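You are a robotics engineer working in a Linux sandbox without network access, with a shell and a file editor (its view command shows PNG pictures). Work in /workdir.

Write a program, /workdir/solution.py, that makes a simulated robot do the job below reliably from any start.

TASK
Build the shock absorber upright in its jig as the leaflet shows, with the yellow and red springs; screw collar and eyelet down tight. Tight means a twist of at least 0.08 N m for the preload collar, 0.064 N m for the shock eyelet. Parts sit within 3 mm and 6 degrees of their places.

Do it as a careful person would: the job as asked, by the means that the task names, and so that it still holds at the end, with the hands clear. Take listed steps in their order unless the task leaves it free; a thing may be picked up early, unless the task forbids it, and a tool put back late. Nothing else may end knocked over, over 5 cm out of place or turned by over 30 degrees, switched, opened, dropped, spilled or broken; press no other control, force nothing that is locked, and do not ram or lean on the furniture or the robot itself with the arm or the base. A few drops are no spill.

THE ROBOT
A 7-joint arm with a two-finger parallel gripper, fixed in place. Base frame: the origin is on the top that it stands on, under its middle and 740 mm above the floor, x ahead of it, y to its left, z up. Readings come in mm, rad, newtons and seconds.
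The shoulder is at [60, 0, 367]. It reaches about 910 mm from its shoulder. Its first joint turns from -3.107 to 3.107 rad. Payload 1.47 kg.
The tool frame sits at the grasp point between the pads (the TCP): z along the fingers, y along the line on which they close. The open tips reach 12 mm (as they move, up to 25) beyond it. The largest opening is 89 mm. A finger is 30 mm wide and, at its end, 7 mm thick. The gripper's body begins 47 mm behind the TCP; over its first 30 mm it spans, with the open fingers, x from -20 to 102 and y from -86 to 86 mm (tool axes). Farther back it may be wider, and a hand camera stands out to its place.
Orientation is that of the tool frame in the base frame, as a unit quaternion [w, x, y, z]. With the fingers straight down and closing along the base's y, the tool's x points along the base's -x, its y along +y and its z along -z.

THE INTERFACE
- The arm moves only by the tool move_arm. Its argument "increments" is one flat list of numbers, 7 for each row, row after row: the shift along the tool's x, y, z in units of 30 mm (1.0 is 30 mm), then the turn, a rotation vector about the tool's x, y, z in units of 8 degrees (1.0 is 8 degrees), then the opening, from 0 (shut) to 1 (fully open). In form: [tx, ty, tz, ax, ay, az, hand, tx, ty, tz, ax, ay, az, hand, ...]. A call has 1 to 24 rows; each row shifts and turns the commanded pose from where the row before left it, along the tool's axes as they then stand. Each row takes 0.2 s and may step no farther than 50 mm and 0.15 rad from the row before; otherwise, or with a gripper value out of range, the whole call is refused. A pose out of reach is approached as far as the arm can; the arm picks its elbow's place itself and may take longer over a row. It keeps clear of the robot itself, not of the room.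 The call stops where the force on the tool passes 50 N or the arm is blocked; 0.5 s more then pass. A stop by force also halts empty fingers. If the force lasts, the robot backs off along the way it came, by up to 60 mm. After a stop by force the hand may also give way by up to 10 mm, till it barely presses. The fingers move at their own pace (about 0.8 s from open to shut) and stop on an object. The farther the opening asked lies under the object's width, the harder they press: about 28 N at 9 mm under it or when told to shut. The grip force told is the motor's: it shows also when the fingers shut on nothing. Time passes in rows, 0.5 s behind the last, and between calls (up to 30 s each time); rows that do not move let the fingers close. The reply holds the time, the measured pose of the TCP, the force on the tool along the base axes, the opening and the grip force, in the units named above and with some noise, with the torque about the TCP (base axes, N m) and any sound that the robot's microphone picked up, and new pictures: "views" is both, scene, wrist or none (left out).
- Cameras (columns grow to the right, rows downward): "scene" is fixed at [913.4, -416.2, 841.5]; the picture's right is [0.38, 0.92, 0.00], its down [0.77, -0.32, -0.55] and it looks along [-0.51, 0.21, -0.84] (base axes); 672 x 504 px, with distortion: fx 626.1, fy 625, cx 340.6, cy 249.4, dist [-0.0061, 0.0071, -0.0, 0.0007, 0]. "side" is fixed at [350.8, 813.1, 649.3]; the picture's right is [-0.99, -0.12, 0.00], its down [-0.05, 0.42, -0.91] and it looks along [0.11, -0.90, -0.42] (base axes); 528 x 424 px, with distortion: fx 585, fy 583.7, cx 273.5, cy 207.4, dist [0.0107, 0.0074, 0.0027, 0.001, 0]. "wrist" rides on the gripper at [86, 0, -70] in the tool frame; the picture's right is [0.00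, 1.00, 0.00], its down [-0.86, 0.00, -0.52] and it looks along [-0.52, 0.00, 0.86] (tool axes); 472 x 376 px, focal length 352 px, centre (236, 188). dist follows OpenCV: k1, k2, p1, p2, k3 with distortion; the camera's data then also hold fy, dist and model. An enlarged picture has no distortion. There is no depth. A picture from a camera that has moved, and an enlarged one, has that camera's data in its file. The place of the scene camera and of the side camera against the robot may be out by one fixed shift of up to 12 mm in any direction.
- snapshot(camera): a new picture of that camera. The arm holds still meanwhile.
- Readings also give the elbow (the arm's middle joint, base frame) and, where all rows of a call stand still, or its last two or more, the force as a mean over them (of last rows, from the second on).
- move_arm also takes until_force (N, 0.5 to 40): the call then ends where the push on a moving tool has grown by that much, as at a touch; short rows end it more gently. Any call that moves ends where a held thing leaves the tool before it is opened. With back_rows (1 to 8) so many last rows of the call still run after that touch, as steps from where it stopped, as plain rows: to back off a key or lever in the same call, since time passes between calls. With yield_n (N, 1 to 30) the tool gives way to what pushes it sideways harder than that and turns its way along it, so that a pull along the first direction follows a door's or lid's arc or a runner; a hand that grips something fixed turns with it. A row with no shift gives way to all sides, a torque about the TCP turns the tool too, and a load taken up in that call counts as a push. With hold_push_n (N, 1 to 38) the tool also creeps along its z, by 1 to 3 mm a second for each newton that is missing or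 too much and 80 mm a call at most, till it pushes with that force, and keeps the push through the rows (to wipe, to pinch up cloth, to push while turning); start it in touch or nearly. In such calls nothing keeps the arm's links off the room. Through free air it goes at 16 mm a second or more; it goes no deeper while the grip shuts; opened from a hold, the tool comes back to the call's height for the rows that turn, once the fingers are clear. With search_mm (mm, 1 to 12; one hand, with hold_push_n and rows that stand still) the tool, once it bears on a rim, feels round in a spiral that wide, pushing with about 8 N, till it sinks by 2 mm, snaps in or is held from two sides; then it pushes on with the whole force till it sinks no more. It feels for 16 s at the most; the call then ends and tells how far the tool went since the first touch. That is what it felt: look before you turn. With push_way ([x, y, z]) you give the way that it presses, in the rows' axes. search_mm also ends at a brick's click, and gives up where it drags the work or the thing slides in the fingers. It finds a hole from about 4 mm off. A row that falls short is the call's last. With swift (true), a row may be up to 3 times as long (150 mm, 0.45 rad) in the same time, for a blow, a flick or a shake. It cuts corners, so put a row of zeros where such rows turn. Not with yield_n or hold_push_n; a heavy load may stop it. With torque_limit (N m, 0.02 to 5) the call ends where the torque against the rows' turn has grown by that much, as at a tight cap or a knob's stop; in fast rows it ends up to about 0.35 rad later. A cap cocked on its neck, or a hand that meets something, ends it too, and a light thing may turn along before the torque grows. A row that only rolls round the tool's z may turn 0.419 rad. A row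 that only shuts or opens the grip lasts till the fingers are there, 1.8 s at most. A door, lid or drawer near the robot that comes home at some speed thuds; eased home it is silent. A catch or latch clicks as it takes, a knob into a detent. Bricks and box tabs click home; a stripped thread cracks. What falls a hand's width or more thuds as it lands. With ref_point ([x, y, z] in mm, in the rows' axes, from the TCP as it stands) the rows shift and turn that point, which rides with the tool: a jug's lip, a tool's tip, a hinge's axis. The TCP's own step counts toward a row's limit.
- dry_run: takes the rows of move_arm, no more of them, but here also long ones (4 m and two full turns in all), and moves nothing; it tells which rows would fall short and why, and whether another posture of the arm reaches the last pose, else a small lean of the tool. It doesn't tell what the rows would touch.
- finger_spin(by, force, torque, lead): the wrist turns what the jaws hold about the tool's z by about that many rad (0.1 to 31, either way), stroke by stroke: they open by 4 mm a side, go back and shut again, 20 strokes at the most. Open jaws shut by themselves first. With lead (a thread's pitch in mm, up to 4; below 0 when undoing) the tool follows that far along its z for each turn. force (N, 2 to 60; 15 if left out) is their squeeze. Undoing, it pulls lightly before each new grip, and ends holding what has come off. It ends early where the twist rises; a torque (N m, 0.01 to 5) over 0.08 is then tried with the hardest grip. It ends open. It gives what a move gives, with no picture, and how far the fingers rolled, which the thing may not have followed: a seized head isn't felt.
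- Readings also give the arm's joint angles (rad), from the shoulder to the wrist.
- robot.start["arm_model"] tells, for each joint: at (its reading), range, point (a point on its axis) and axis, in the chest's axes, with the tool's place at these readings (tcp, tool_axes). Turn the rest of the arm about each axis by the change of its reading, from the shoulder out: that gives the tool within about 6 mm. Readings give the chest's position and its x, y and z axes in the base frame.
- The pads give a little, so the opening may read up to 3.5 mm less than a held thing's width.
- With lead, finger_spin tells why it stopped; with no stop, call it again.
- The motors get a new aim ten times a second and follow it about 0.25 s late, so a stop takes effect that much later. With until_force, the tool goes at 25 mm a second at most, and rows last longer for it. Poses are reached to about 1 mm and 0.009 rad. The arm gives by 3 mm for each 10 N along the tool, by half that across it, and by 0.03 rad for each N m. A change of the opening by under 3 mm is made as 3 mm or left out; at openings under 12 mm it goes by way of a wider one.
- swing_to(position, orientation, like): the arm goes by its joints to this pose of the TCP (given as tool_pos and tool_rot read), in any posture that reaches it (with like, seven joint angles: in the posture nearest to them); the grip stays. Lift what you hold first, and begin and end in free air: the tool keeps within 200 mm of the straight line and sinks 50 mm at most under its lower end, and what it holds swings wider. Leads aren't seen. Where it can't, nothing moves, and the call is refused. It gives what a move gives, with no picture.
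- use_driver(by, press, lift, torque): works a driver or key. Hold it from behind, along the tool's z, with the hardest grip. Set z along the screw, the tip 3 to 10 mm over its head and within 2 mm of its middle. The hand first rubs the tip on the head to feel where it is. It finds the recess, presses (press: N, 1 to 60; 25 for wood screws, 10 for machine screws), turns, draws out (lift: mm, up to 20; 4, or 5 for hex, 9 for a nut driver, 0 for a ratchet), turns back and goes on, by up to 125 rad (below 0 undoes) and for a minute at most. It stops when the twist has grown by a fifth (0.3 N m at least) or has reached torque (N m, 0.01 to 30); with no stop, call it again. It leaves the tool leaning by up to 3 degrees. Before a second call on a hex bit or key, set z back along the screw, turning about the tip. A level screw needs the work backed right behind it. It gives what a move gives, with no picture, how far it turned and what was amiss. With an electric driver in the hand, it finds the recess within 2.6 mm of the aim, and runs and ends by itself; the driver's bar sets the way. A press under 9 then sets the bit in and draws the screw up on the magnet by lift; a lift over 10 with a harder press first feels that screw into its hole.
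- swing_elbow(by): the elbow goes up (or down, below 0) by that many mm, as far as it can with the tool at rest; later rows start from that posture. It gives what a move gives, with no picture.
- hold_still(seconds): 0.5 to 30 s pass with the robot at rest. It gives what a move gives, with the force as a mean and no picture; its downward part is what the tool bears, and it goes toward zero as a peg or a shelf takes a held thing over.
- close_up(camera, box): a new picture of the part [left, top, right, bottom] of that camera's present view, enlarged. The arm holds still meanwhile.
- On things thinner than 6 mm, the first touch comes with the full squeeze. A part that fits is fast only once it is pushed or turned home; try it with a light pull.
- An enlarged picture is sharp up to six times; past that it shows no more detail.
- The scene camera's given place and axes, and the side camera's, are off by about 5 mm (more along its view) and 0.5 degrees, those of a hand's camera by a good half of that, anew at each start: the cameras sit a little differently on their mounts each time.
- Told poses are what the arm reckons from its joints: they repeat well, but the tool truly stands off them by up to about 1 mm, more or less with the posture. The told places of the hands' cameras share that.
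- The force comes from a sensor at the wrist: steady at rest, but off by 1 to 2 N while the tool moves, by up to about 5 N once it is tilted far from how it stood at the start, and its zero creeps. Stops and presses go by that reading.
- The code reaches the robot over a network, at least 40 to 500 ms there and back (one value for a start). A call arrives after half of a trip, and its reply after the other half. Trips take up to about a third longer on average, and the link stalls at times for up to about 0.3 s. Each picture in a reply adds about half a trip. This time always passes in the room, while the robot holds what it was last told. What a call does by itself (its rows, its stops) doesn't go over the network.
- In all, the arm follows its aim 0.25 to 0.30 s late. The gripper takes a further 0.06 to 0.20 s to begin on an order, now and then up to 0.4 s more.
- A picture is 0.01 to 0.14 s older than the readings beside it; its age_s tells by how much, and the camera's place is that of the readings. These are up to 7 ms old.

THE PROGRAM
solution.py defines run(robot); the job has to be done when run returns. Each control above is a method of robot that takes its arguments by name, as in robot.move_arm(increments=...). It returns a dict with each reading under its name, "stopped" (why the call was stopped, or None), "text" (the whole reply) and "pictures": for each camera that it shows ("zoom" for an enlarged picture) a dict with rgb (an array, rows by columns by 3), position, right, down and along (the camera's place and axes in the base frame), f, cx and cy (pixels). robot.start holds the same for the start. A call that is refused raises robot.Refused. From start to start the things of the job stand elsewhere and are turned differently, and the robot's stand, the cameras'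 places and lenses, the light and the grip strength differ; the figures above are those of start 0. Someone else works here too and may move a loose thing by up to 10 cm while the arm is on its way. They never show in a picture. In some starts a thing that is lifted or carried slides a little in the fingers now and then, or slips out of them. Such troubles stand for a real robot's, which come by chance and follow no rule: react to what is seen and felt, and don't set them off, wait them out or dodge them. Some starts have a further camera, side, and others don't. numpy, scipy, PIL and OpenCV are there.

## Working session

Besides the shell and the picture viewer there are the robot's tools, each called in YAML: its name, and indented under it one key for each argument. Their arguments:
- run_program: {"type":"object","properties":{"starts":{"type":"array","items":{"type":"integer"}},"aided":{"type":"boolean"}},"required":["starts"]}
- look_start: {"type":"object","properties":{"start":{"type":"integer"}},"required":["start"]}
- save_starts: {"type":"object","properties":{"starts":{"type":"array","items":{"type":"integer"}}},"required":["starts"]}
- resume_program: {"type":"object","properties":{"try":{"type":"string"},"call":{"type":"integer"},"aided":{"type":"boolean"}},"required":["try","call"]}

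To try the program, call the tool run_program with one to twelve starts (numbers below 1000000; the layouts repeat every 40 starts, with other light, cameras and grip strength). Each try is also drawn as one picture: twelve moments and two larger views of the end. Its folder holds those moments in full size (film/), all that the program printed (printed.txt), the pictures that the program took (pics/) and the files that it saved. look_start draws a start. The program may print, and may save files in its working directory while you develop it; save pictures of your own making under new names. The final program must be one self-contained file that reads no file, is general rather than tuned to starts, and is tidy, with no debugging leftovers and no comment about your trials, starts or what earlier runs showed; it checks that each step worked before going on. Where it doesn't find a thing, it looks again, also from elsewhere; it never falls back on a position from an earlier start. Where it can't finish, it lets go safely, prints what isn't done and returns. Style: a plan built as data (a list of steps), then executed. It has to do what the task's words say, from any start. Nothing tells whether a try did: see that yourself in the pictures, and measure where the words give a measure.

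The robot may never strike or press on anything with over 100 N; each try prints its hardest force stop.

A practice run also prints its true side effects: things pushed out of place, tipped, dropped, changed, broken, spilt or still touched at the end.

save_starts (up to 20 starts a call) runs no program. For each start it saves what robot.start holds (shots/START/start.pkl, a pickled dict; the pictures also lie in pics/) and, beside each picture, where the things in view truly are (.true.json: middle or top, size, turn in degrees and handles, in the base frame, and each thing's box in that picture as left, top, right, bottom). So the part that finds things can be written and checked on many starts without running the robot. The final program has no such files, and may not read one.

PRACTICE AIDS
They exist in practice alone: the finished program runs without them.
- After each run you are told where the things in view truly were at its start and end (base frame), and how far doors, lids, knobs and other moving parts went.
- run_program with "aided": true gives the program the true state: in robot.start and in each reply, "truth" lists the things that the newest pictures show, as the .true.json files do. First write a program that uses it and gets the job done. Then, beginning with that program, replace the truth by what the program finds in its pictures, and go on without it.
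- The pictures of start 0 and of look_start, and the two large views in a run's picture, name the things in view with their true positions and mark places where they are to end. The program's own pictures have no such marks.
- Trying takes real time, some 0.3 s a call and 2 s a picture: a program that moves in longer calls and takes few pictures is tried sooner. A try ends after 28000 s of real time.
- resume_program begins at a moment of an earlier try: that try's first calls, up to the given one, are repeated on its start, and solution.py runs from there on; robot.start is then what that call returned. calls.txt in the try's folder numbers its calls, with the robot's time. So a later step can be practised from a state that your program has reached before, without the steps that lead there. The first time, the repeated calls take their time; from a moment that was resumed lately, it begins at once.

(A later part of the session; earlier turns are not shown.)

View /workdir/tmp/m.png

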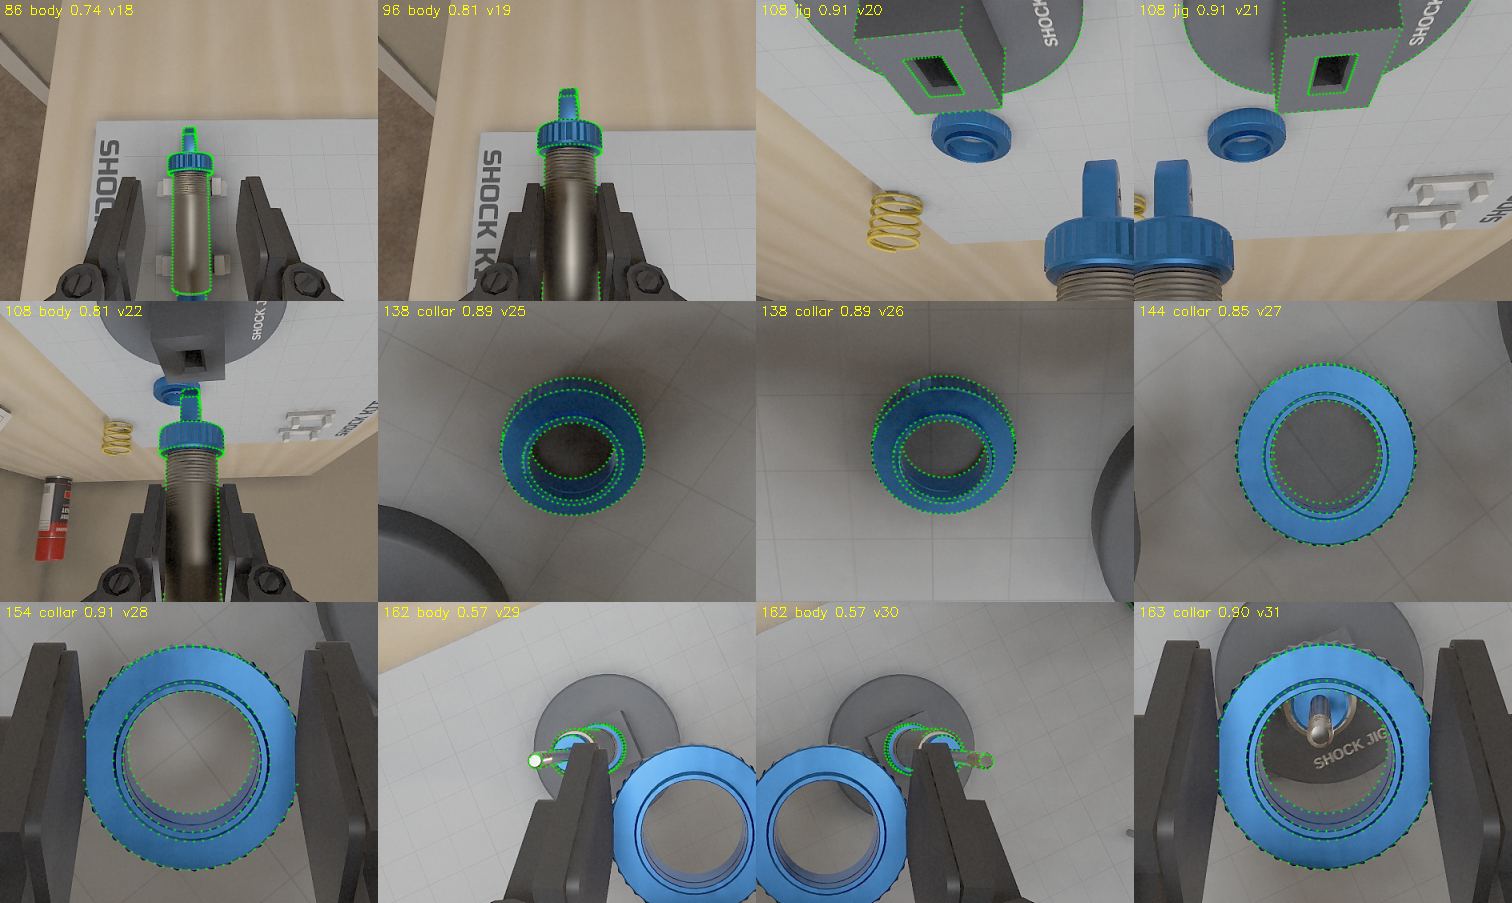

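```bash
cd /workdir; ls; wc -l src/*.py dev/*.py; cat build.py; cat lg.sh
```

```text
base.py
build.py
dev
fv.py
lg.sh
lib.py
off.py
par.sh
pics
plan_test.py
runs
shots
show.sh
solution.py
src
start0
tmp
tools.py
  100 src/10_geometry.py
  173 src/20_shapes.py
   66 src/25_models.py
  229 src/30_vision.py
  180 src/35_search.py
   55 src/40_kinematics.py
   62 src/45_world.py
  219 src/50_arm.py
  139 src/60_scout.py
   87 src/70_grips.py
  345 src/80_worker.py
   47 src/90_plan.py
   29 dev/collect.py
   84 dev/hooks.py
 1815 total
import sys,glob
parts=sorted(glob.glob('src/*.py'))
txt=''.join(open(f).read() for f in parts)
open('lib.py','w').write(txt)
for extra in sys.argv[1:]: txt+='\n\n'+open(extra).read()
open('solution.py','w').write(txt.rstrip('\n')+'\n')
#!/bin/bash
# lg.sh run [pattern]: the log without the raw calls
grep -v -E '^ *[0-9.]+ +(#|view|dry|twist)' runs/$1/log.txt | cut -c1-${W:-200} | grep -E "${2:-.}"
```

```bash
cd /workdir; cat src/00*.py 2>/dev/null; cat src/10_geometry.py src/20_shapes.py src/25_models.py
```

```text
import contextlib
import copy
import functools
import itertools
import operator
from dataclasses import dataclass, replace

import cv2
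import numpy as np
from scipy import ndimage
from scipy.spatial import cKDTree
from scipy.spatial.transform import Rotation

# Units: millimetres, radians, newtons. A pose is a 4 x 4 matrix in the base frame.
X, Y, Z = np.eye(3)
DEG = np.pi / 180
BOARD_TOP = 8.0
FULL_OPENING = 89.0


class Trouble(Exception):
    """A step did not go as it should."""


# ---------------------------------------------------------------- geometry

def norm(v):
    return np.linalg.norm(v, axis=-1)


def unit(v):
    v = np.asarray(v, float)
    return v / np.maximum(norm(v), 1e-12)[..., None]


def heading(angle):
    return np.stack([np.cos(angle), np.sin(angle), np.zeros_like(angle)], -1)


def wrap(angle, period=2 * np.pi):
    return (angle + period / 2) % period - period / 2


def pose(position=(0, 0, 0), rotation=np.eye(3)):
    out = np.eye(4)
    out[:3, :3], out[:3, 3] = rotation, position
    return out


def shift(v):
    return pose(v)


def turn(rotvec, about=(0, 0, 0)):
    rotation = cv2.Rodrigues(np.asarray(rotvec, float))[0]
    return pose(about - rotation @ about, rotation)


def frame(position, z, x=X):
    """The pose whose z axis is z and whose x axis is as near to x as can be."""
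    z = unit(z)
    if norm(np.cross(z, x)) < 1e-6:
        x = np.roll(x, 1)
    y = unit(np.cross(z, x))
    return pose(position, np.column_stack([np.cross(y, z), y, z]))


def inverse(T):
    return pose(-T[:3, :3].T @ T[:3, 3], T[:3, :3].T)


def moved(T, points):
    return np.asarray(points, float) @ T[:3, :3].T + T[:3, 3]


def rotvec_of(T):
    return Rotation.from_matrix(T[..., :3, :3]).as_rotvec()


def angle_between(a, b):
    return np.arccos(np.clip(np.sum(unit(a) * unit(b), -1), -1, 1))


def yaw_of(T):
    return np.arctan2(T[1, 0], T[0, 0])


def gap(A, B):
    """Distance and angle between two poses."""
    return norm(A[:3, 3] - B[:3, 3]), norm(rotvec_of(inverse(A) @ B))


def between(A, B, step, step_angle):
    """Evenly spaced poses on the straight way from A (left out) to B."""
    distance, angle = gap(A, B)
    count = int(max(1, np.ceil(distance / step), np.ceil(angle / step_angle)))
    rotvec = rotvec_of(inverse(A) @ B)
    return [shift((B - A)[:3, 3] * k / count) @ A @ turn(rotvec * k / count) for k in range(1, count + 1)]


# ---------------------------------------------------------------- solids

def slab_span(start, way, half):
    """Where rays enter and leave the layer |coordinate| < half."""
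    way = np.where(np.abs(way) < 1e-9, 1e-9, way)
    return -start / way - half / np.abs(way), -start / way + half / np.abs(way)


def circle_span(start, way, radius):
    """Where rays enter and leave a cylinder round the z axis."""
    a = np.sum(way[:, :2] ** 2, 1) + 1e-12
    middle = -np.sum(start[:, :2] * way[:, :2], 1) / a
    square = middle ** 2 - (np.sum(start[:, :2] ** 2, 1) - radius ** 2) / a
    half = np.sqrt(np.abs(square)) * np.sign(square)
    return middle - half, middle + half


def spread(low, high, spacing):
    return np.linspace(low, high, int(np.ceil((high - low) / spacing)) + 1)


def line_edges(a, b, spacing, weight=1.0):
    """Points, directions and weights along a straight edge."""
    a, b = np.asarray(a, float), np.asarray(b, float)
    count = int(np.ceil(norm(b - a) / spacing))
    points = a + (b - a) * ((np.arange(count) + 0.5) / count)[:, None]
    return points, np.tile(unit(b - a), (count, 1)), np.full(count, weight)


def loop_edges(corners, spacing):
    return joined(line_edges(a, b, spacing) for a, b in zip(corners, np.roll(corners, 1, 0)))


def rectangle(half_x, half_y, z):
    return np.array([[half_x, half_y, z], [-half_x, half_y, z], [-half_x, -half_y, z], [half_x, -half_y, z]])


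def joined(pieces):
    return tuple(np.concatenate(column) for column in zip(*pieces))


class Box:
    def __init__(self, x, y, z, place=np.eye(4)):
        spans = np.sort(np.array([x, y, z], float), 1)
        self.half = (spans[:, 1] - spans[:, 0]) / 2
        self.place = place @ shift(spans.mean(1))

    def distance(self, points):
        out = np.abs(points) - self.half
        return norm(np.maximum(out, 0)) + np.minimum(out.max(-1), 0)

    def blocks(self, start, way):
        enter, leave = slab_span(start, way, self.half - 0.2)
        return np.maximum(enter.max(1), 0) < np.minimum(leave.min(1), 1)

    def edges(self, eye, spacing):
        top, bottom = (rectangle(*self.half * [1, 1, side]) for side in (1, -1))
        return joined([loop_edges(top, spacing), loop_edges(bottom, spacing)]
                      + [line_edges(a, b, spacing) for a, b in zip(top, bottom)])

    def surface(self, spacing):
        grid = np.array(list(itertools.product(*(spread(-h, h, spacing) for h in self.half))))
        return grid[self.distance(grid) > -1e-6]


class Tube:
    """A cylinder along z with rounded rims and perhaps a bore."""

    def __init__(self, radius, z, bore=0.0, fillet=0.6, place=np.eye(4)):
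        self.radius, self.bore, self.fillet = radius, bore, fillet
        self.half = np.array([radius, radius, abs(z[1] - z[0]) / 2])
        self.place = place @ shift([0, 0, np.mean(z)])

    def distance(self, points):
        out = np.stack([norm(points[..., :2]) - self.radius, np.abs(points[..., 2]) - self.half[2]], -1)
        return norm(np.maximum(out, 0)) + np.minimum(out.max(-1), 0)

    def blocks(self, start, way):
        skin = 0.1 + 0.3 * self.fillet
        low, high = slab_span(start[:, 2], way[:, 2], self.half[2] - skin)
        enter, leave = circle_span(start, way, self.radius - skin)
        enter, leave = np.maximum(np.maximum(enter, low), 0), np.minimum(np.minimum(leave, high), 1)
        if not self.bore:
            return enter < leave
        hole = circle_span(start, way, self.bore + 0.1)
        return (enter < leave) & ~((hole[0] <= enter) & (leave <= hole[1]))

    def edges(self, eye, spacing):
        radius, height, fillet = self.radius, self.half[2], self.fillet
        pieces = []
        for up in (Z, -Z):
            out = self.spokes(radius, spacing)
            along = np.cross(Z, out)
            core = out * (radius - fillet) + up * (height - fillet)
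            side = unit(np.cross(along, eye - core))
            side *= np.sign(np.sum(side * (out + up), 1))[:, None]
            outline = (np.sum(side * out, 1) >= 0) & (side @ up >= 0)
            rim = core + fillet * np.where(outline[:, None], side, unit(out + up))
            pieces.append((rim, along, np.where(outline, 1.0, 0.3 if fillet < 2 else 0.0)))
            if self.bore:
                out = self.spokes(self.bore, spacing)
                pieces.append((out * self.bore + up * height, np.cross(Z, out), np.full(len(out), 0.7)))
        if norm(eye[:2]) > radius + 1:
            for side in (1, -1):
                out = radius * heading(np.arctan2(eye[1], eye[0]) + side * np.arccos(radius / norm(eye[:2])))
                foreshortening = np.sin(angle_between(eye, Z))
                pieces.append(line_edges(out - Z * (height - fillet), out + Z * (height - fillet),
                                         spacing / max(foreshortening, 0.2)))
        return joined(pieces)

    def surface(self, spacing):
        wall = self.spokes(self.radius, spacing) * self.radius
        return np.concatenate([wall + Z * z for z in spread(-self.half[2], self.half[2], spacing)])

    @staticmethod
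    def spokes(radius, spacing):
        return heading(np.linspace(0, 2 * np.pi, max(12, int(2 * np.pi * radius / spacing)), endpoint=False))


def bar(a, b, wide, thick, across):
    """A box from point a to point b that is `thick` along the direction `across`."""
    way = np.subtract(b, a)
    return Box((-thick / 2, thick / 2), (-wide / 2, wide / 2), (0, norm(way)), frame(a, way, across))


class Shape:
    """A rigid thing made of solids. Marks are edges drawn on it besides those of the solids."""

    def __init__(self, *solids, marks=None, spacing=1.6):
        self.solids, self.marks, self.spacing = solids, marks, spacing
        self.inward = [inverse(solid.place) for solid in solids]
        corners = np.concatenate([moved(solid.place, solid.half * list(itertools.product((1, -1), repeat=3)))
                                  for solid in solids])
        self.low, self.high = corners.min(0), corners.max(0)

    def distance(self, points):
        return np.min([solid.distance(moved(T, points)) for solid, T in zip(self.solids, self.inward)], 0)

    def hides(self, points, eye):
        hidden = np.zeros(len(points), bool)
        for solid, T in zip(self.solids, self.inward):
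            start = moved(T, points)
            hidden |= solid.blocks(start, moved(T, eye) - start)
        return hidden

    def surface(self, spacing):
        return np.concatenate([moved(solid.place, solid.surface(spacing)) for solid in self.solids])

    def outline(self, eye):
        """Points, directions and weights of the edges that show from the eye."""
        pieces = [self.marks] if self.marks else []
        for solid, T in zip(self.solids, self.inward):
            points, directions, weights = solid.edges(moved(T, eye), self.spacing)
            pieces.append((moved(solid.place, points), directions @ T[:3, :3], weights))
        points, directions, weights = joined(pieces)
        shown = (weights > 0) & ~self.hides(points, eye)
        return points[shown], directions[shown], weights[shown]


class Spring(Shape):
    """A right-handed coil with closed ends; as an obstacle it counts as its envelope."""
    WIRE = 1.5

    def __init__(self, length, coils, colour):
        super().__init__(Tube(18, (-length / 2, length / 2), bore=14.6))
        self.colour = colour
        turns = np.linspace(0, coils, int(coils * 72) + 1)
        end, rise = length / 2 - self.WIRE, 2.3
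        height = np.interp(turns, [0, 0.9, coils - 0.9, coils], [-end, rise - end, end - rise, end])
        self.wire = 16.3 * heading(2 * np.pi * turns) + height[:, None] * Z
        self.wire_way = unit(np.gradient(self.wire, axis=0))


# ---------------------------------------------------------------- the things of the job
# Each part has its origin in its middle and its z axis up as it stands in the finished shock.

EYE = frame([0, 0, 8], Y)
SHAPES = {
    "jig": Shape(Tube(50, (-23, -6), fillet=3), Box((-20.4, 20.4), (-16.9, 16.9), (-8, 20)),
                 marks=loop_edges(rectangle(10, 6.5, 20), 1.2), spacing=2.5),
    "body": Shape(Tube(2.55, (20, 87)), Tube(8.7, (10, 25.5), fillet=1), Tube(11.9, (-60, 17.2), fillet=1.9),
                  Tube(15.4, (-67.2, -55.5), fillet=1.2), Box((-7.5, 7.5), (-4.2, 4.2), (-82, -62)),
                  Box((-3.5, 3.5), (-3.9, 3.9), (-88, -78)), spacing=2),
    "collar": Shape(Tube(14.25, (-6.2, 6.4), bore=12.5, fillet=0.4), Tube(20.6, (-6.5, 2.1), bore=13.3)),
    "yellow spring": Spring(35, 5, "yellow"),
    "coupler": Shape(Tube(14.15, (-6.8, 6.8), bore=12.5, fillet=0.4), Tube(18.9, (-3.5, 3.5), bore=13.3)),
    "red spring": Spring(70, 8, "red"),
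    "green spring": Spring(70, 8, "green"),
    "cup": Shape(Tube(8.85, (-6.7, 6.6), bore=3.65, fillet=0.4), Tube(14, (-7, 0), bore=5),
                 Tube(18.9, (-2.3, 4), bore=6, fillet=0.8)),
    "eyelet": Shape(Tube(6.35, (-18.5, -1.5), bore=2.9), Tube(10.5, (-4.3, 4.3), fillet=0.4, place=EYE),
                    marks=joined(loop_edges(moved(EYE, Tube.spokes(4.8, 1.2) * 4.8 + Z * z), 2) for z in (4.9, -4.9)),
                    spacing=1.2),
    "board": Shape(Box((-280, 280), (-150, 150), (0, BOARD_TOP)), spacing=12),
    "leaflet": Shape(Box((-210, 210), (0, 4), (0, 297), turn([-27 * DEG, 0, 0])), spacing=12),
    "fittings": Shape(*[Box((x - 6, x + 6), (-76 + side * 12.5, -76 + side * 21), (BOARD_TOP, 24))
                        for x in (-174, -223) for side in (1, -1)],
                      *[Tube(3.5, (BOARD_TOP, 20), place=shift([x, -85, 0])) for x in (120, 200)],
                      Box((192, 208), (-93, -77), (BOARD_TOP, 11))),
    "table": Shape(Box((-2000, 2000), (-2000, 2000), (-200, 0))),
    "stand": Shape(Box((-137, 137), (-127, 227), (62, 107)), Tube(115, (0, 70), place=shift([0, 50, 0])),
                   Tube(68, (100, 430), place=shift([60, 0, 0])), Tube(40, (100, 1200), place=shift([-100, 175, 0]))),
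}


def tip_reach(opening):
    """How far the fingertips stand out beyond the TCP."""
    return np.sqrt(55 ** 2 - (opening / 2 - 9) ** 2) - 29.4


@functools.lru_cache(64)
def fingers(opening):
    inner, tip = opening / 2, tip_reach(opening)
    solids = []
    for side in (1, -1):
        solids += [Box((-15.3, 15.3), (side * inner, side * (inner + 7)), (tip - 39, tip)),
                   Box((-9, 9), (side * (inner + 7), side * (inner + 13)), (tip - 42, tip - 7)),
                   Box((-14, 14), (side * (inner + 1), side * (inner + 17)), (tip - 56, tip - 39))]
    return Shape(*solids)


@functools.lru_cache(64)
def hand_points(opening):
    """Points all over the hand (tool frame), each with the room that it needs."""
    links = []
    for side in (1, -1):
        knuckle = (0, side * (opening / 2 + 9), tip_reach(opening) - 47)
        elbow = (0, side * (46 + 0.39 * opening), np.interp(opening, [0, 45, 89], [-45, -52, -65]))
        links += [bar(knuckle, elbow, 16, 14, X), bar(elbow, (0, side * 40, -88), 16, 14, X),
                  bar(knuckle, (0, side * (14 + 0.27 * opening), -50), 13, 28, X)]
    housing = Shape(*links, Box((-24, 24), (-51, 51), (-85, -46)), Box((-30, 30), (-51, 51), (-125, -85)),
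                    Box((-37, 37), (-47, 47), (-162, -125)), Tube(42, (-200, -160)),
                    Box((-56, -30), (-17, 17), (-122, -79)), bar((35, 0, -120), (84, 0, -94), 12, 12, Y),
                    bar((100.5, 0, -96), (86.5, 0, -69), 27, 34, Y))
    tips, rest = fingers(opening).surface(4.5), housing.surface(7)
    rest = rest[housing.distance(rest) > -1]
    return np.vstack([tips, rest]), np.r_[np.zeros(len(tips)), np.full(len(rest), 1.5)]
```

```bash
cd /workdir; cat src/30_vision.py src/35_search.py
```

```text
# ---------------------------------------------------------------- seeing

def smooth(image, sigma):
    return cv2.GaussianBlur(image, (0, 0), sigma)


def sample(image, uv):
    """The image's values at the pixel places uv (... x 2); nought outside."""
    flat = np.clip(uv, -9, 9999).astype(np.float32).reshape(-1, uv.shape[-2], 2)
    values = cv2.remap(image, flat, None, cv2.INTER_LINEAR)
    return values.reshape(uv.shape[:-1] + image.shape[2:])


class Lens:
    """What has been learnt about a camera: its colour cast, and its error on the hand."""

    def __init__(self):
        self.gain = np.ones(3, np.float32)
        self.error = np.eye(4)


class View:
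    """A picture with its camera. Tool and opening are given for the wrist camera."""

    def __init__(self, picture, lens, tool=None, opening=0):
        self.rgb, self.lens, self.tool, self.opening = np.asarray(picture["rgb"]), lens, tool, round(opening)
        self.told = pose(picture["position"], np.column_stack([picture[k] for k in ("right", "down", "along")]))
        self.focal = np.array([picture["f"], picture.get("fy") or picture["f"]], float)
        self.centre = np.array([picture["cx"], picture["cy"]], float) - 0.5
        self.size = np.array(self.rgb.shape[1::-1])
        self.masks = {}

    @property
    def camera(self):
        return self.told if self.tool is None else self.tool @ self.lens.error @ inverse(self.tool) @ self.told

    @property
    def eye(self):
        return self.camera[:3, 3]

    def from_hand(self):
        """The same view with the tool frame in place of the base frame."""
        view = copy.copy(self)
        view.told, view.tool = inverse(self.tool) @ self.told, np.eye(4)
        return view

    def project(self, points):
        local = moved(inverse(self.camera), points)
        return self.centre + self.focal * local[..., :2] / np.maximum(local[..., 2:], 1e-3)

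    def pixel(self, point):
        """Millimetres per pixel at a point."""
        return norm(point - self.eye) / self.focal[0]

    def sees(self, points, screens=()):
        """Which points lie in the picture and behind neither the fingers nor a screen (shape, pose)."""
        uv, eye = self.project(points), self.eye
        seen = np.all((uv > 2) & (uv < self.size - 3), 1)
        if self.tool is not None:
            screens = [(fingers(self.opening), self.tool), *screens]
        for shape, T in screens:
            seen[seen] = ~shape.hides(moved(inverse(T), points[seen]), moved(inverse(T), eye))
        return seen

    def image(self):
        return smooth(self.rgb.astype(np.float32) * self.lens.gain, 0.9)

    def edges(self):
        """Squared contrast times (cos, sin) of twice its direction, in units of a faint edge."""
        level = smooth(self.image.mean(2), 4)[..., None] + 25
        gx, gy = (cv2.Sobel(self.image, cv2.CV_32F, *order) / level for order in ((1, 0), (0, 1)))
        field = np.dstack([np.sum(gx * gx - gy * gy, 2), np.sum(2 * gx * gy, 2)])
        return field / np.float32(max(0.15 ** 2, 6 * np.median(norm(field))))

    def paleness(self):
        """High on the grey board and the white leaflet, low on wood, walls and floor."""
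        red, blue = self.image[..., 0], self.image[..., 2]
        return smooth((blue - red - 8) / (blue + red + 20), 1)

    def mask(self, colour):
        """How surely each pixel has this colour, from 0 to 1."""
        if colour not in self.masks:
            r, g, b = np.moveaxis(self.image, 2, 0)
            grey = (r + g + b) / 3
            if colour == "red":
                excess = (r - np.maximum(g, b)) / (r + 12) - 0.36
            elif colour == "green":
                excess = (g - np.maximum(r, b)) / (g + 12) - 0.14
            elif colour == "blue":
                excess = (b - r) / (b + 12) - 0.38
            elif colour == "yellow":
                yellowness = (g - b) / (g + 8)
                around = cv2.morphologyEx(smooth(yellowness, 2), cv2.MORPH_OPEN, np.ones((25, 25), np.uint8))
                excess = np.minimum(yellowness - 0.34 - 0.6 * np.clip(around, 0, 0.3), 0.26 - np.abs(g / (r + 1) - 0.82))
            else:
                excess = np.minimum(0.56 - grey / np.percentile(grey, 85), 0.29 - np.ptp(self.image, axis=2) / (grey + 20))
            self.masks[colour] = np.clip(0.5 + 5 * excess, 0, 1).astype(np.float32)
        return self.masks[colour]


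def doubled_normal(direction):
    """(cos, sin) of twice the angle of the normal to an image direction."""
    x, y = np.moveaxis(unit(direction), -1, 0)
    return np.stack([y * y - x * x, -2 * x * y], -1)


def visible_outline(shape, T, view, screens):
    points, directions, weights = shape.outline(moved(inverse(T), view.eye))
    points, directions = moved(T, points), directions @ T[:3, :3].T
    seen = view.sees(points, screens)
    return points[seen], directions[seen], weights[seen]


def match_edges(shape, T, view, reach, screens):
    """Pairs the shape's edges with those of the picture.

    Gives points, the directions across their edges, the picture's offsets along these, weights,
    and the (found, expected) amount of edge."""
    points, directions, weights = visible_outline(shape, T, view, screens)
    if len(points) < 8:
        return None
    across = unit(np.cross(directions, points - view.eye))
    pixel = view.pixel(points.mean(0))
    reach = max(reach, 0.9 * pixel)
    step = max(0.6 * pixel, reach / 14)
    offsets = step * np.arange(-np.ceil(2 * reach / step) - 1, np.ceil(2 * reach / step) + 2)
    uv = view.project(points)
    lines = uv[:, None] + offsets[:, None] * (view.project(points + across) - uv)[:, None]
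    normal = doubled_normal(view.project(points + 0.5 * directions) - uv)
    strength = np.sqrt(np.maximum(np.sum(sample(view.edges, lines) * normal[:, None], 2), 0))
    before, here, after = strength[:, :-2], strength[:, 1:-1], strength[:, 2:]
    places = offsets[1:-1] + step * np.clip(0.5 * (after - before) / np.maximum(2 * here - before - after, 1e-6), -1, 1)
    merit = ((here > before) & (here >= after)) * here ** 2 / (here ** 2 + 1) * np.exp(-0.5 * (places / reach) ** 2)
    best = np.arange(len(points)), np.argmax(merit * here ** 0.3, 1)
    found = weights * merit[best]
    return points, across, places[best], found, (found.sum(), weights.sum())


def match_wire(spring, T, view, reach, screens):
    """As match_edges, for a spring: pairs its wire with the pixels of its colour, both ways."""
    points, directions = moved(T, spring.wire), spring.wire_way @ T[:3, :3].T
    seen = view.sees(points, screens)
    rows, columns = np.nonzero(view.mask(spring.colour) > 0.5)
    if seen.sum() < 20 or len(rows) < 20:
        return None
    points, directions = points[seen], directions[seen]
    across = unit(np.cross(directions, points - view.eye))
    uv = view.project(points)
    stride = view.project(points + across) - uv
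    pixels = np.column_stack([columns, rows])
    pixels = pixels[np.all((pixels > uv.min(0) - 8 * norm(stride).max()) & (pixels < uv.max(0) + 8 * norm(stride).max()), 1)]
    if len(pixels) < 20:
        return None
    pixels = pixels[np.random.default_rng(0).permutation(len(pixels))[:1500]]
    own = np.r_[cKDTree(uv).query(pixels)[1], np.arange(len(uv))]
    partner = np.vstack([pixels, pixels[cKDTree(pixels).query(uv)[1]]])
    offsets = np.sum((partner - uv[own]) * stride[own], 1) / norm(stride[own]) ** 2
    apart = norm(partner - uv[own]) / norm(stride[own])
    slack = np.r_[np.full(len(pixels), spring.WIRE + 0.5 * view.pixel(T[:3, 3])), np.full(len(uv), 0.6)]
    near = 1 / (1 + (np.maximum(apart - slack, 0) / max(reach, 0.4)) ** 2)
    share = np.r_[np.full(len(pixels), 0.4 * len(uv) / len(pixels)), np.full(len(uv), 0.2)]
    covered = near[:len(pixels)].mean() * near[len(pixels):].mean()
    return points[own], across[own], offsets, share * near, (covered * len(uv), len(uv))


def match(shape, *arguments):
    return (match_wire if isinstance(shape, Spring) else match_edges)(shape, *arguments)


def agreement(shape, T, views, screens=(), reach=0.45):
    """The share of the shape's expected edges (or wire) that the views show where they should be."""
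    matches = [match(shape, T, view, reach, screens) for view in views]
    found, expected = np.sum([(0, 1e-6)] + [m[4] for m in matches if m], 0)
    return found / expected


FREE = (30, 30, 30, 1, 1, 1)
ON_BOARD = (30, 30, 0.01, 1e-4, 1e-4, 1)


def fit(shape, guess, views, freedom=FREE, axes=np.eye(3), reaches=(3, 2, 1.2, 0.7, 0.45), screens=()):
    """Moves the shape from the guess till it fits the views. Gives (agreement, pose).

    Freedom tells how far it may be expected to shift along and turn about the given axes."""
    T = guess
    spring_back = np.diag(1 / np.square(freedom))
    for reach in np.repeat(reaches, 2):
        away = np.r_[(T - guess)[:3, 3] @ axes, rotvec_of(T @ inverse(guess)) @ axes]
        H, g = spring_back + np.diag([0.5, 0.5, 0.5, 150, 150, 150]), -spring_back @ away
        for found in filter(None, (match(shape, T, view, reach, screens) for view in views)):
            points, across, offsets, weights, _ = found
            J = np.hstack([across @ axes, np.cross(points - T[:3, 3], across) @ axes])
            H, g = H + 4 * (J.T * weights) @ J, g + 4 * (J.T * weights) @ offsets
        step = np.linalg.solve(H, g)
        T = shift(axes @ step[:3]) @ turn(axes @ step[3:], T[:3, 3]) @ T
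    return agreement(shape, T, views, screens), T


def best_fit(shape, guesses, views, **options):
    """Fits the more promising guesses roughly and the best of those fully."""
    if len(guesses) > 14:
        guesses = sorted(guesses, key=lambda T: -agreement(shape, T, views, options.get("screens", ()), 2.5))[:14]
    rough = sorted((fit(shape, guess, views, reaches=(4, 2), **options) for guess in guesses), key=lambda f: -f[0])
    return max((fit(shape, T, views, reaches=(2, 1.2, 0.7, 0.45), **options) for _, T in rough[:3]), key=lambda f: f[0])


def calibrate(lens, shape, T, views):
    """Finds the wrist camera's error on the hand from views of one thing that stands on the board."""
    spring_back = np.diag(1 / np.square([3, 3, 3, 0.006, 0.006, 0.006]))
    for reach in np.repeat((4, 3, 2, 1.2, 0.7, 0.45), 3):
        H, g = np.eye(9) * 0.1, np.zeros(9)
        H[:6, :6] += spring_back
        g[:6] -= spring_back @ np.r_[lens.error[:3, 3], rotvec_of(lens.error)]
        for view in views:
            found = match(shape, T, view, reach, ())
            if found:
                points, across, offsets, weights, _ = found
                local, way = moved(inverse(view.tool), points), across @ view.tool[:3, :3]
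                J = np.column_stack([-way, -np.cross(local, way), across[:, :2], np.cross(points - T[:3, 3], across)[:, 2]])
                H, g = H + (J.T * weights) @ J, g + (J.T * weights) @ offsets
        step = np.linalg.solve(H, g)
        lens.error = shift(step[:3]) @ turn(step[3:6]) @ lens.error
        T = shift([*step[6:8], 0]) @ turn(Z * step[8], T[:3, 3]) @ T
    return T


# ---------------------------------------------------------------- searching

COLOURS = {"jig": "dark", "body": "blue", "green spring": "green", "red spring": "red", "yellow spring": "yellow",
           "collar": "blue", "cup": "dark", "eyelet": "dark", "coupler": None}
BLOBS = {"jig": (22, 30), "body": (24, 7), "green spring": (36, 24), "red spring": (36, 24), "yellow spring": (24, 16),
         "collar": (13, 16), "eyelet": (12, 8)}
SURE = 0.55
BOARD_CORNERS = rectangle(280, 150, BOARD_TOP)
JIG_HOME = shift([0, 35, BOARD_TOP + 20])
BODY_HOME = frame([-178, -76, 25.6], X, Z) @ turn(-7 * DEG * Z)


def flat_poses(xs, ys, yaws):
    x, y, yaw = (values.ravel() for values in np.meshgrid(xs, ys, yaws))
    poses = np.tile(np.eye(4), (len(x), 1, 1))
    poses[:, :3, 0], poses[:, :3, 1] = heading(yaw), heading(yaw + np.pi / 2)
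    poses[:, 0, 3], poses[:, 1, 3] = x, y
    return poses


def find_pale_sheet(corners, guesses, views, step):
    """The pose, near one of the guesses that lie `step` apart, where a pale rectangle stands out best."""
    border, along, _ = loop_edges(corners, 28)
    inward = unit(np.cross(np.cross(along, corners.mean(0) - border), along))

    def best(poses, band, count):
        score = np.zeros(len(poses))
        for view in views:
            for first in range(0, len(poses), 8000):
                T = poses[first:first + 8000]
                inner, outer = (view.project((border + side * band * inward) @ T[:, :3, :3].transpose(0, 2, 1)
                                             + T[:, None, :3, 3]) for side in (1, -1))
                shown = np.all((np.minimum(inner, outer) > 1) & (np.maximum(inner, outer) < view.size - 2), 2)
                contrast = sample(view.paleness, inner) - sample(view.paleness, outer)
                score[first:first + 8000] += np.sum(shown * np.tanh(contrast / 0.08), 1)
        order = np.argsort(-score)[:count]
        return poses[order], score[order[0]] / len(border)

    while True:
        guesses, score = best(guesses, max(0.9 * step, 3), 12 if step > 5 else 2)
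        if step < 1:
            return score, guesses[0]
        step /= 2
        steps = step * np.arange(-2, 3)
        guesses = (guesses[:, None] @ flat_poses(steps, steps, steps / 280)).reshape(-1, 4, 4)


def find_board(views):
    """The board's pose, or None. The dark jig tells which way round it lies."""
    guesses = flat_poses(np.arange(-700, 800, 26), np.arange(-750, 751, 26), np.arange(0, 180, 6) * DEG)
    shown = np.any([view.sees(guesses[:, :3, 3]) for view in views], 0)
    score, T = find_pale_sheet(BOARD_CORNERS, guesses[shown & (np.abs(norm(guesses[:, :2, 3]) - 520) < 260)], views, 26)
    patch = flat_poses(np.arange(-20, 21, 5), np.arange(50, 71, 5), [0.0])[:, :3, 3] + 22 * Z
    ways = (T, T @ turn(np.pi * Z))
    near, far = (np.median(colours_at(moved(way, patch), views)) for way in ways)
    if score > 0.4 and min(near, far) < 0.78 * max(near, far):
        return ways[0] if near < far else ways[1]
    return None


def refine_board(board, views):
    steps = np.arange(-32, 33, 8)
    return find_pale_sheet(BOARD_CORNERS, board @ flat_poses(steps, steps, steps / 560), views, 8)[1]


def colours_at(points, views):
    """The colours in which the views show these points; black if they show none."""
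    found = [sample(view.rgb.astype(np.float32), view.project(points[seen]))
             for view in views for seen in [view.sees(points)] if seen.any()]
    return np.concatenate(found or [np.zeros((1, 3))])


def find_leaflet(board, views):
    sheet = SHAPES["leaflet"].solids[0]
    corners = moved(sheet.place @ frame([0, -sheet.half[1], 0], Y), rectangle(*sheet.half[[0, 2]], 0))
    guesses = board @ flat_poses(np.arange(-180, 181, 15), np.arange(165, 270, 15), np.arange(-21, 22, 3.5) * DEG)
    return find_pale_sheet(corners, guesses, views, 15)[1]


def ring_response(view, uv):
    """How much the picture, laid flat on a grid of 2 mm cells, looks like a ring of the coupler's size."""
    grey = np.log(sample(view.image, uv).mean(2) + 25)
    gradient = cv2.Sobel(grey, cv2.CV_32F, 1, 0) + 1j * cv2.Sobel(grey, cv2.CV_32F, 0, 1)
    field = gradient ** 2 / (np.abs(gradient) ** 2 + 0.25 ** 2)
    place = np.add.outer(1j * np.arange(-24, 25, 2), np.arange(-24, 25, 2)) + 1e-6
    ring = sum(np.exp(-0.5 * ((np.abs(place) - radius) / 1.8) ** 2) for radius in (12.5, 18.5))
    kernel = ring / ring.sum() * (place / np.abs(place)) ** 2
    return cv2.filter2D(field.real, -1, kernel.real) + cv2.filter2D(field.imag, -1, kernel.imag)


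def candidates(name, views, board, screens):
    """Places on and round the board where the views suggest that a part lies, the likeliest first."""
    colour, (height, size) = COLOURS[name], BLOBS.get(name, (13, 11))
    x, y = np.meshgrid(np.arange(-480, 481, 2.0), np.arange(-260, 331, 2.0))
    points = moved(board, np.dstack([x, y, np.full_like(x, height)]))
    coarse = points[::3, ::3]
    total, count = np.zeros(x.shape), np.zeros(x.shape)
    for view in views:
        seen = view.sees(coarse.reshape(-1, 3), screens).reshape(coarse.shape[:2]).astype(np.float32)
        seen = cv2.resize(cv2.erode(seen, None) if colour in ("dark", None) else seen, x.shape[::-1])
        uv = view.project(points)
        total += seen * (sample(view.mask(colour), uv) if colour else ring_response(view, uv))
        count += seen
    evidence = total / (count + 0.5)
    if colour:
        evidence = smooth(evidence, size / 2) - (smooth(evidence, size) if colour == "dark" else 0)
    peaks = (evidence == ndimage.maximum_filter(evidence, 21)) & (evidence > max(0.04, 0.3 * evidence.max()))
    places = points[peaks][np.argsort(-evidence[peaks])]
    return [point for point in places if all(shape.distance(moved(inverse(T), point)) > 5 for shape, T in screens)][:4]


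def middle_of_colour(colour, point, radius, views):
    """The middle of the pixels of a colour round a point, as the views place it."""
    for _ in range(4):
        H, g = 0.02 * np.eye(3), 0.02 * point
        for view in views:
            pixels = np.argwhere(view.mask(colour) > 0.5)[:, ::-1]
            pixels = pixels[norm(pixels - view.project(point)) < radius / view.pixel(point)]
            if len(pixels) > 20:
                ray = view.camera[:3, :3] @ unit([*(np.percentile(pixels, [2, 98], 0).mean(0) - view.centre) / view.focal, 1])
                across = np.eye(3) - np.outer(ray, ray)
                H, g = H + across, g + across @ view.eye
        point = np.linalg.solve(H, g)
    return point


def guesses_at(name, point, any_way_up=False):
    """The ways in which a part may rest with its middle (the body: its cap) at about this point."""
    def leaning(lean, count, span=2 * np.pi):
        return [np.sin(lean * DEG) * heading(a) + np.cos(lean * DEG) * Z for a in np.arange(count) * span / count]

    if name == "jig":
        return list(shift([*point[:2], BOARD_TOP + 20]) @ flat_poses(np.arange(-20, 21, 5), np.arange(-20, 21, 5), [0.0]))
    if name == "body":
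        return [frame(point, way, Z) @ shift(back * Z) for way in leaning(92, 60) for back in (62, 70)]
    if name == "eyelet":
        return [frame(point, way, np.cross(Z, way)) @ shift(-2 * Z) for way in leaning(92, 14)]
    if isinstance(SHAPES[name], Spring):
        axes = [Z, *leaning(20, 6), *leaning(50, 10), *leaning(72, 12), *leaning(90, 8, np.pi)]
        return [frame(point, axis, [0.3, 0.5, 0.8]) @ turn(phase * Z) for axis in axes for phase in (0, 2.1, 4.2)]
    axes = [Z, *leaning(25, 6)]
    if any_way_up:
        axes += [-axis for axis in axes] + leaning(90, 12)
    return [frame(point, axis) for axis in axes]


def has_its_colour(name, T, views):
    if name in ("jig", "body") or isinstance(SHAPES[name], Spring):
        return True
    points = moved(T, 0.85 * SHAPES[name].surface(4))

    def share(colour):
        values = [sample(view.mask(colour), view.project(points[seen])) for view in views
                  for seen in [view.sees(points)] if seen.any()]
        return np.concatenate(values).mean() if values else 0.0

    if COLOURS[name]:
        return share(COLOURS[name]) > (0.7 if name == "cup" else 0.45)
    return share("dark") < 0.7 and all(share(colour) < 0.3 for colour in ("blue", "yellow", "red", "green"))


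def recognise(name, point, views, screens=(), expected=None, any_way_up=False):
    """The best (agreement, pose) for a part near a point; the agreement is nought for the wrong colour."""
    shape = SHAPES[name]
    views = sorted((view for view in views if view.sees(point[None], screens)[0]),
                   key=lambda view: norm(view.project(point) - view.centre))[:3]
    if not views:
        return 0.0, pose(point)
    options = dict(screens=screens, freedom=ON_BOARD if name == "jig" else FREE if len(views) > 1 else (30, 30, 1.5, 1, 1, 1))
    if name == "collar" or isinstance(shape, Spring):
        point = middle_of_colour(COLOURS[name], point, norm(shape.high) + 5, views)
    fits = [] if expected is None else [fit(shape, expected, views, **options)]
    if not fits or name not in ("jig", "body") or fits[0][0] < SURE:
        fits.append(best_fit(shape, guesses_at(name, point, any_way_up), views, **options))
    score, T = max(fits, key=lambda found: found[0])
    if name in ("jig", "body", "eyelet") or isinstance(shape, Spring):
        phases = [T @ turn(phase * Z) for phase in np.arange(6) * np.pi / (3 if isinstance(shape, Spring) else 6)]
        score, T = max((score, T), best_fit(shape, phases, views, **options), key=lambda found: found[0])
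    lowest = moved(T, shape.surface(4))[:, 2].min()
    return score * (has_its_colour(name, T, views) and lowest > -8), T
```

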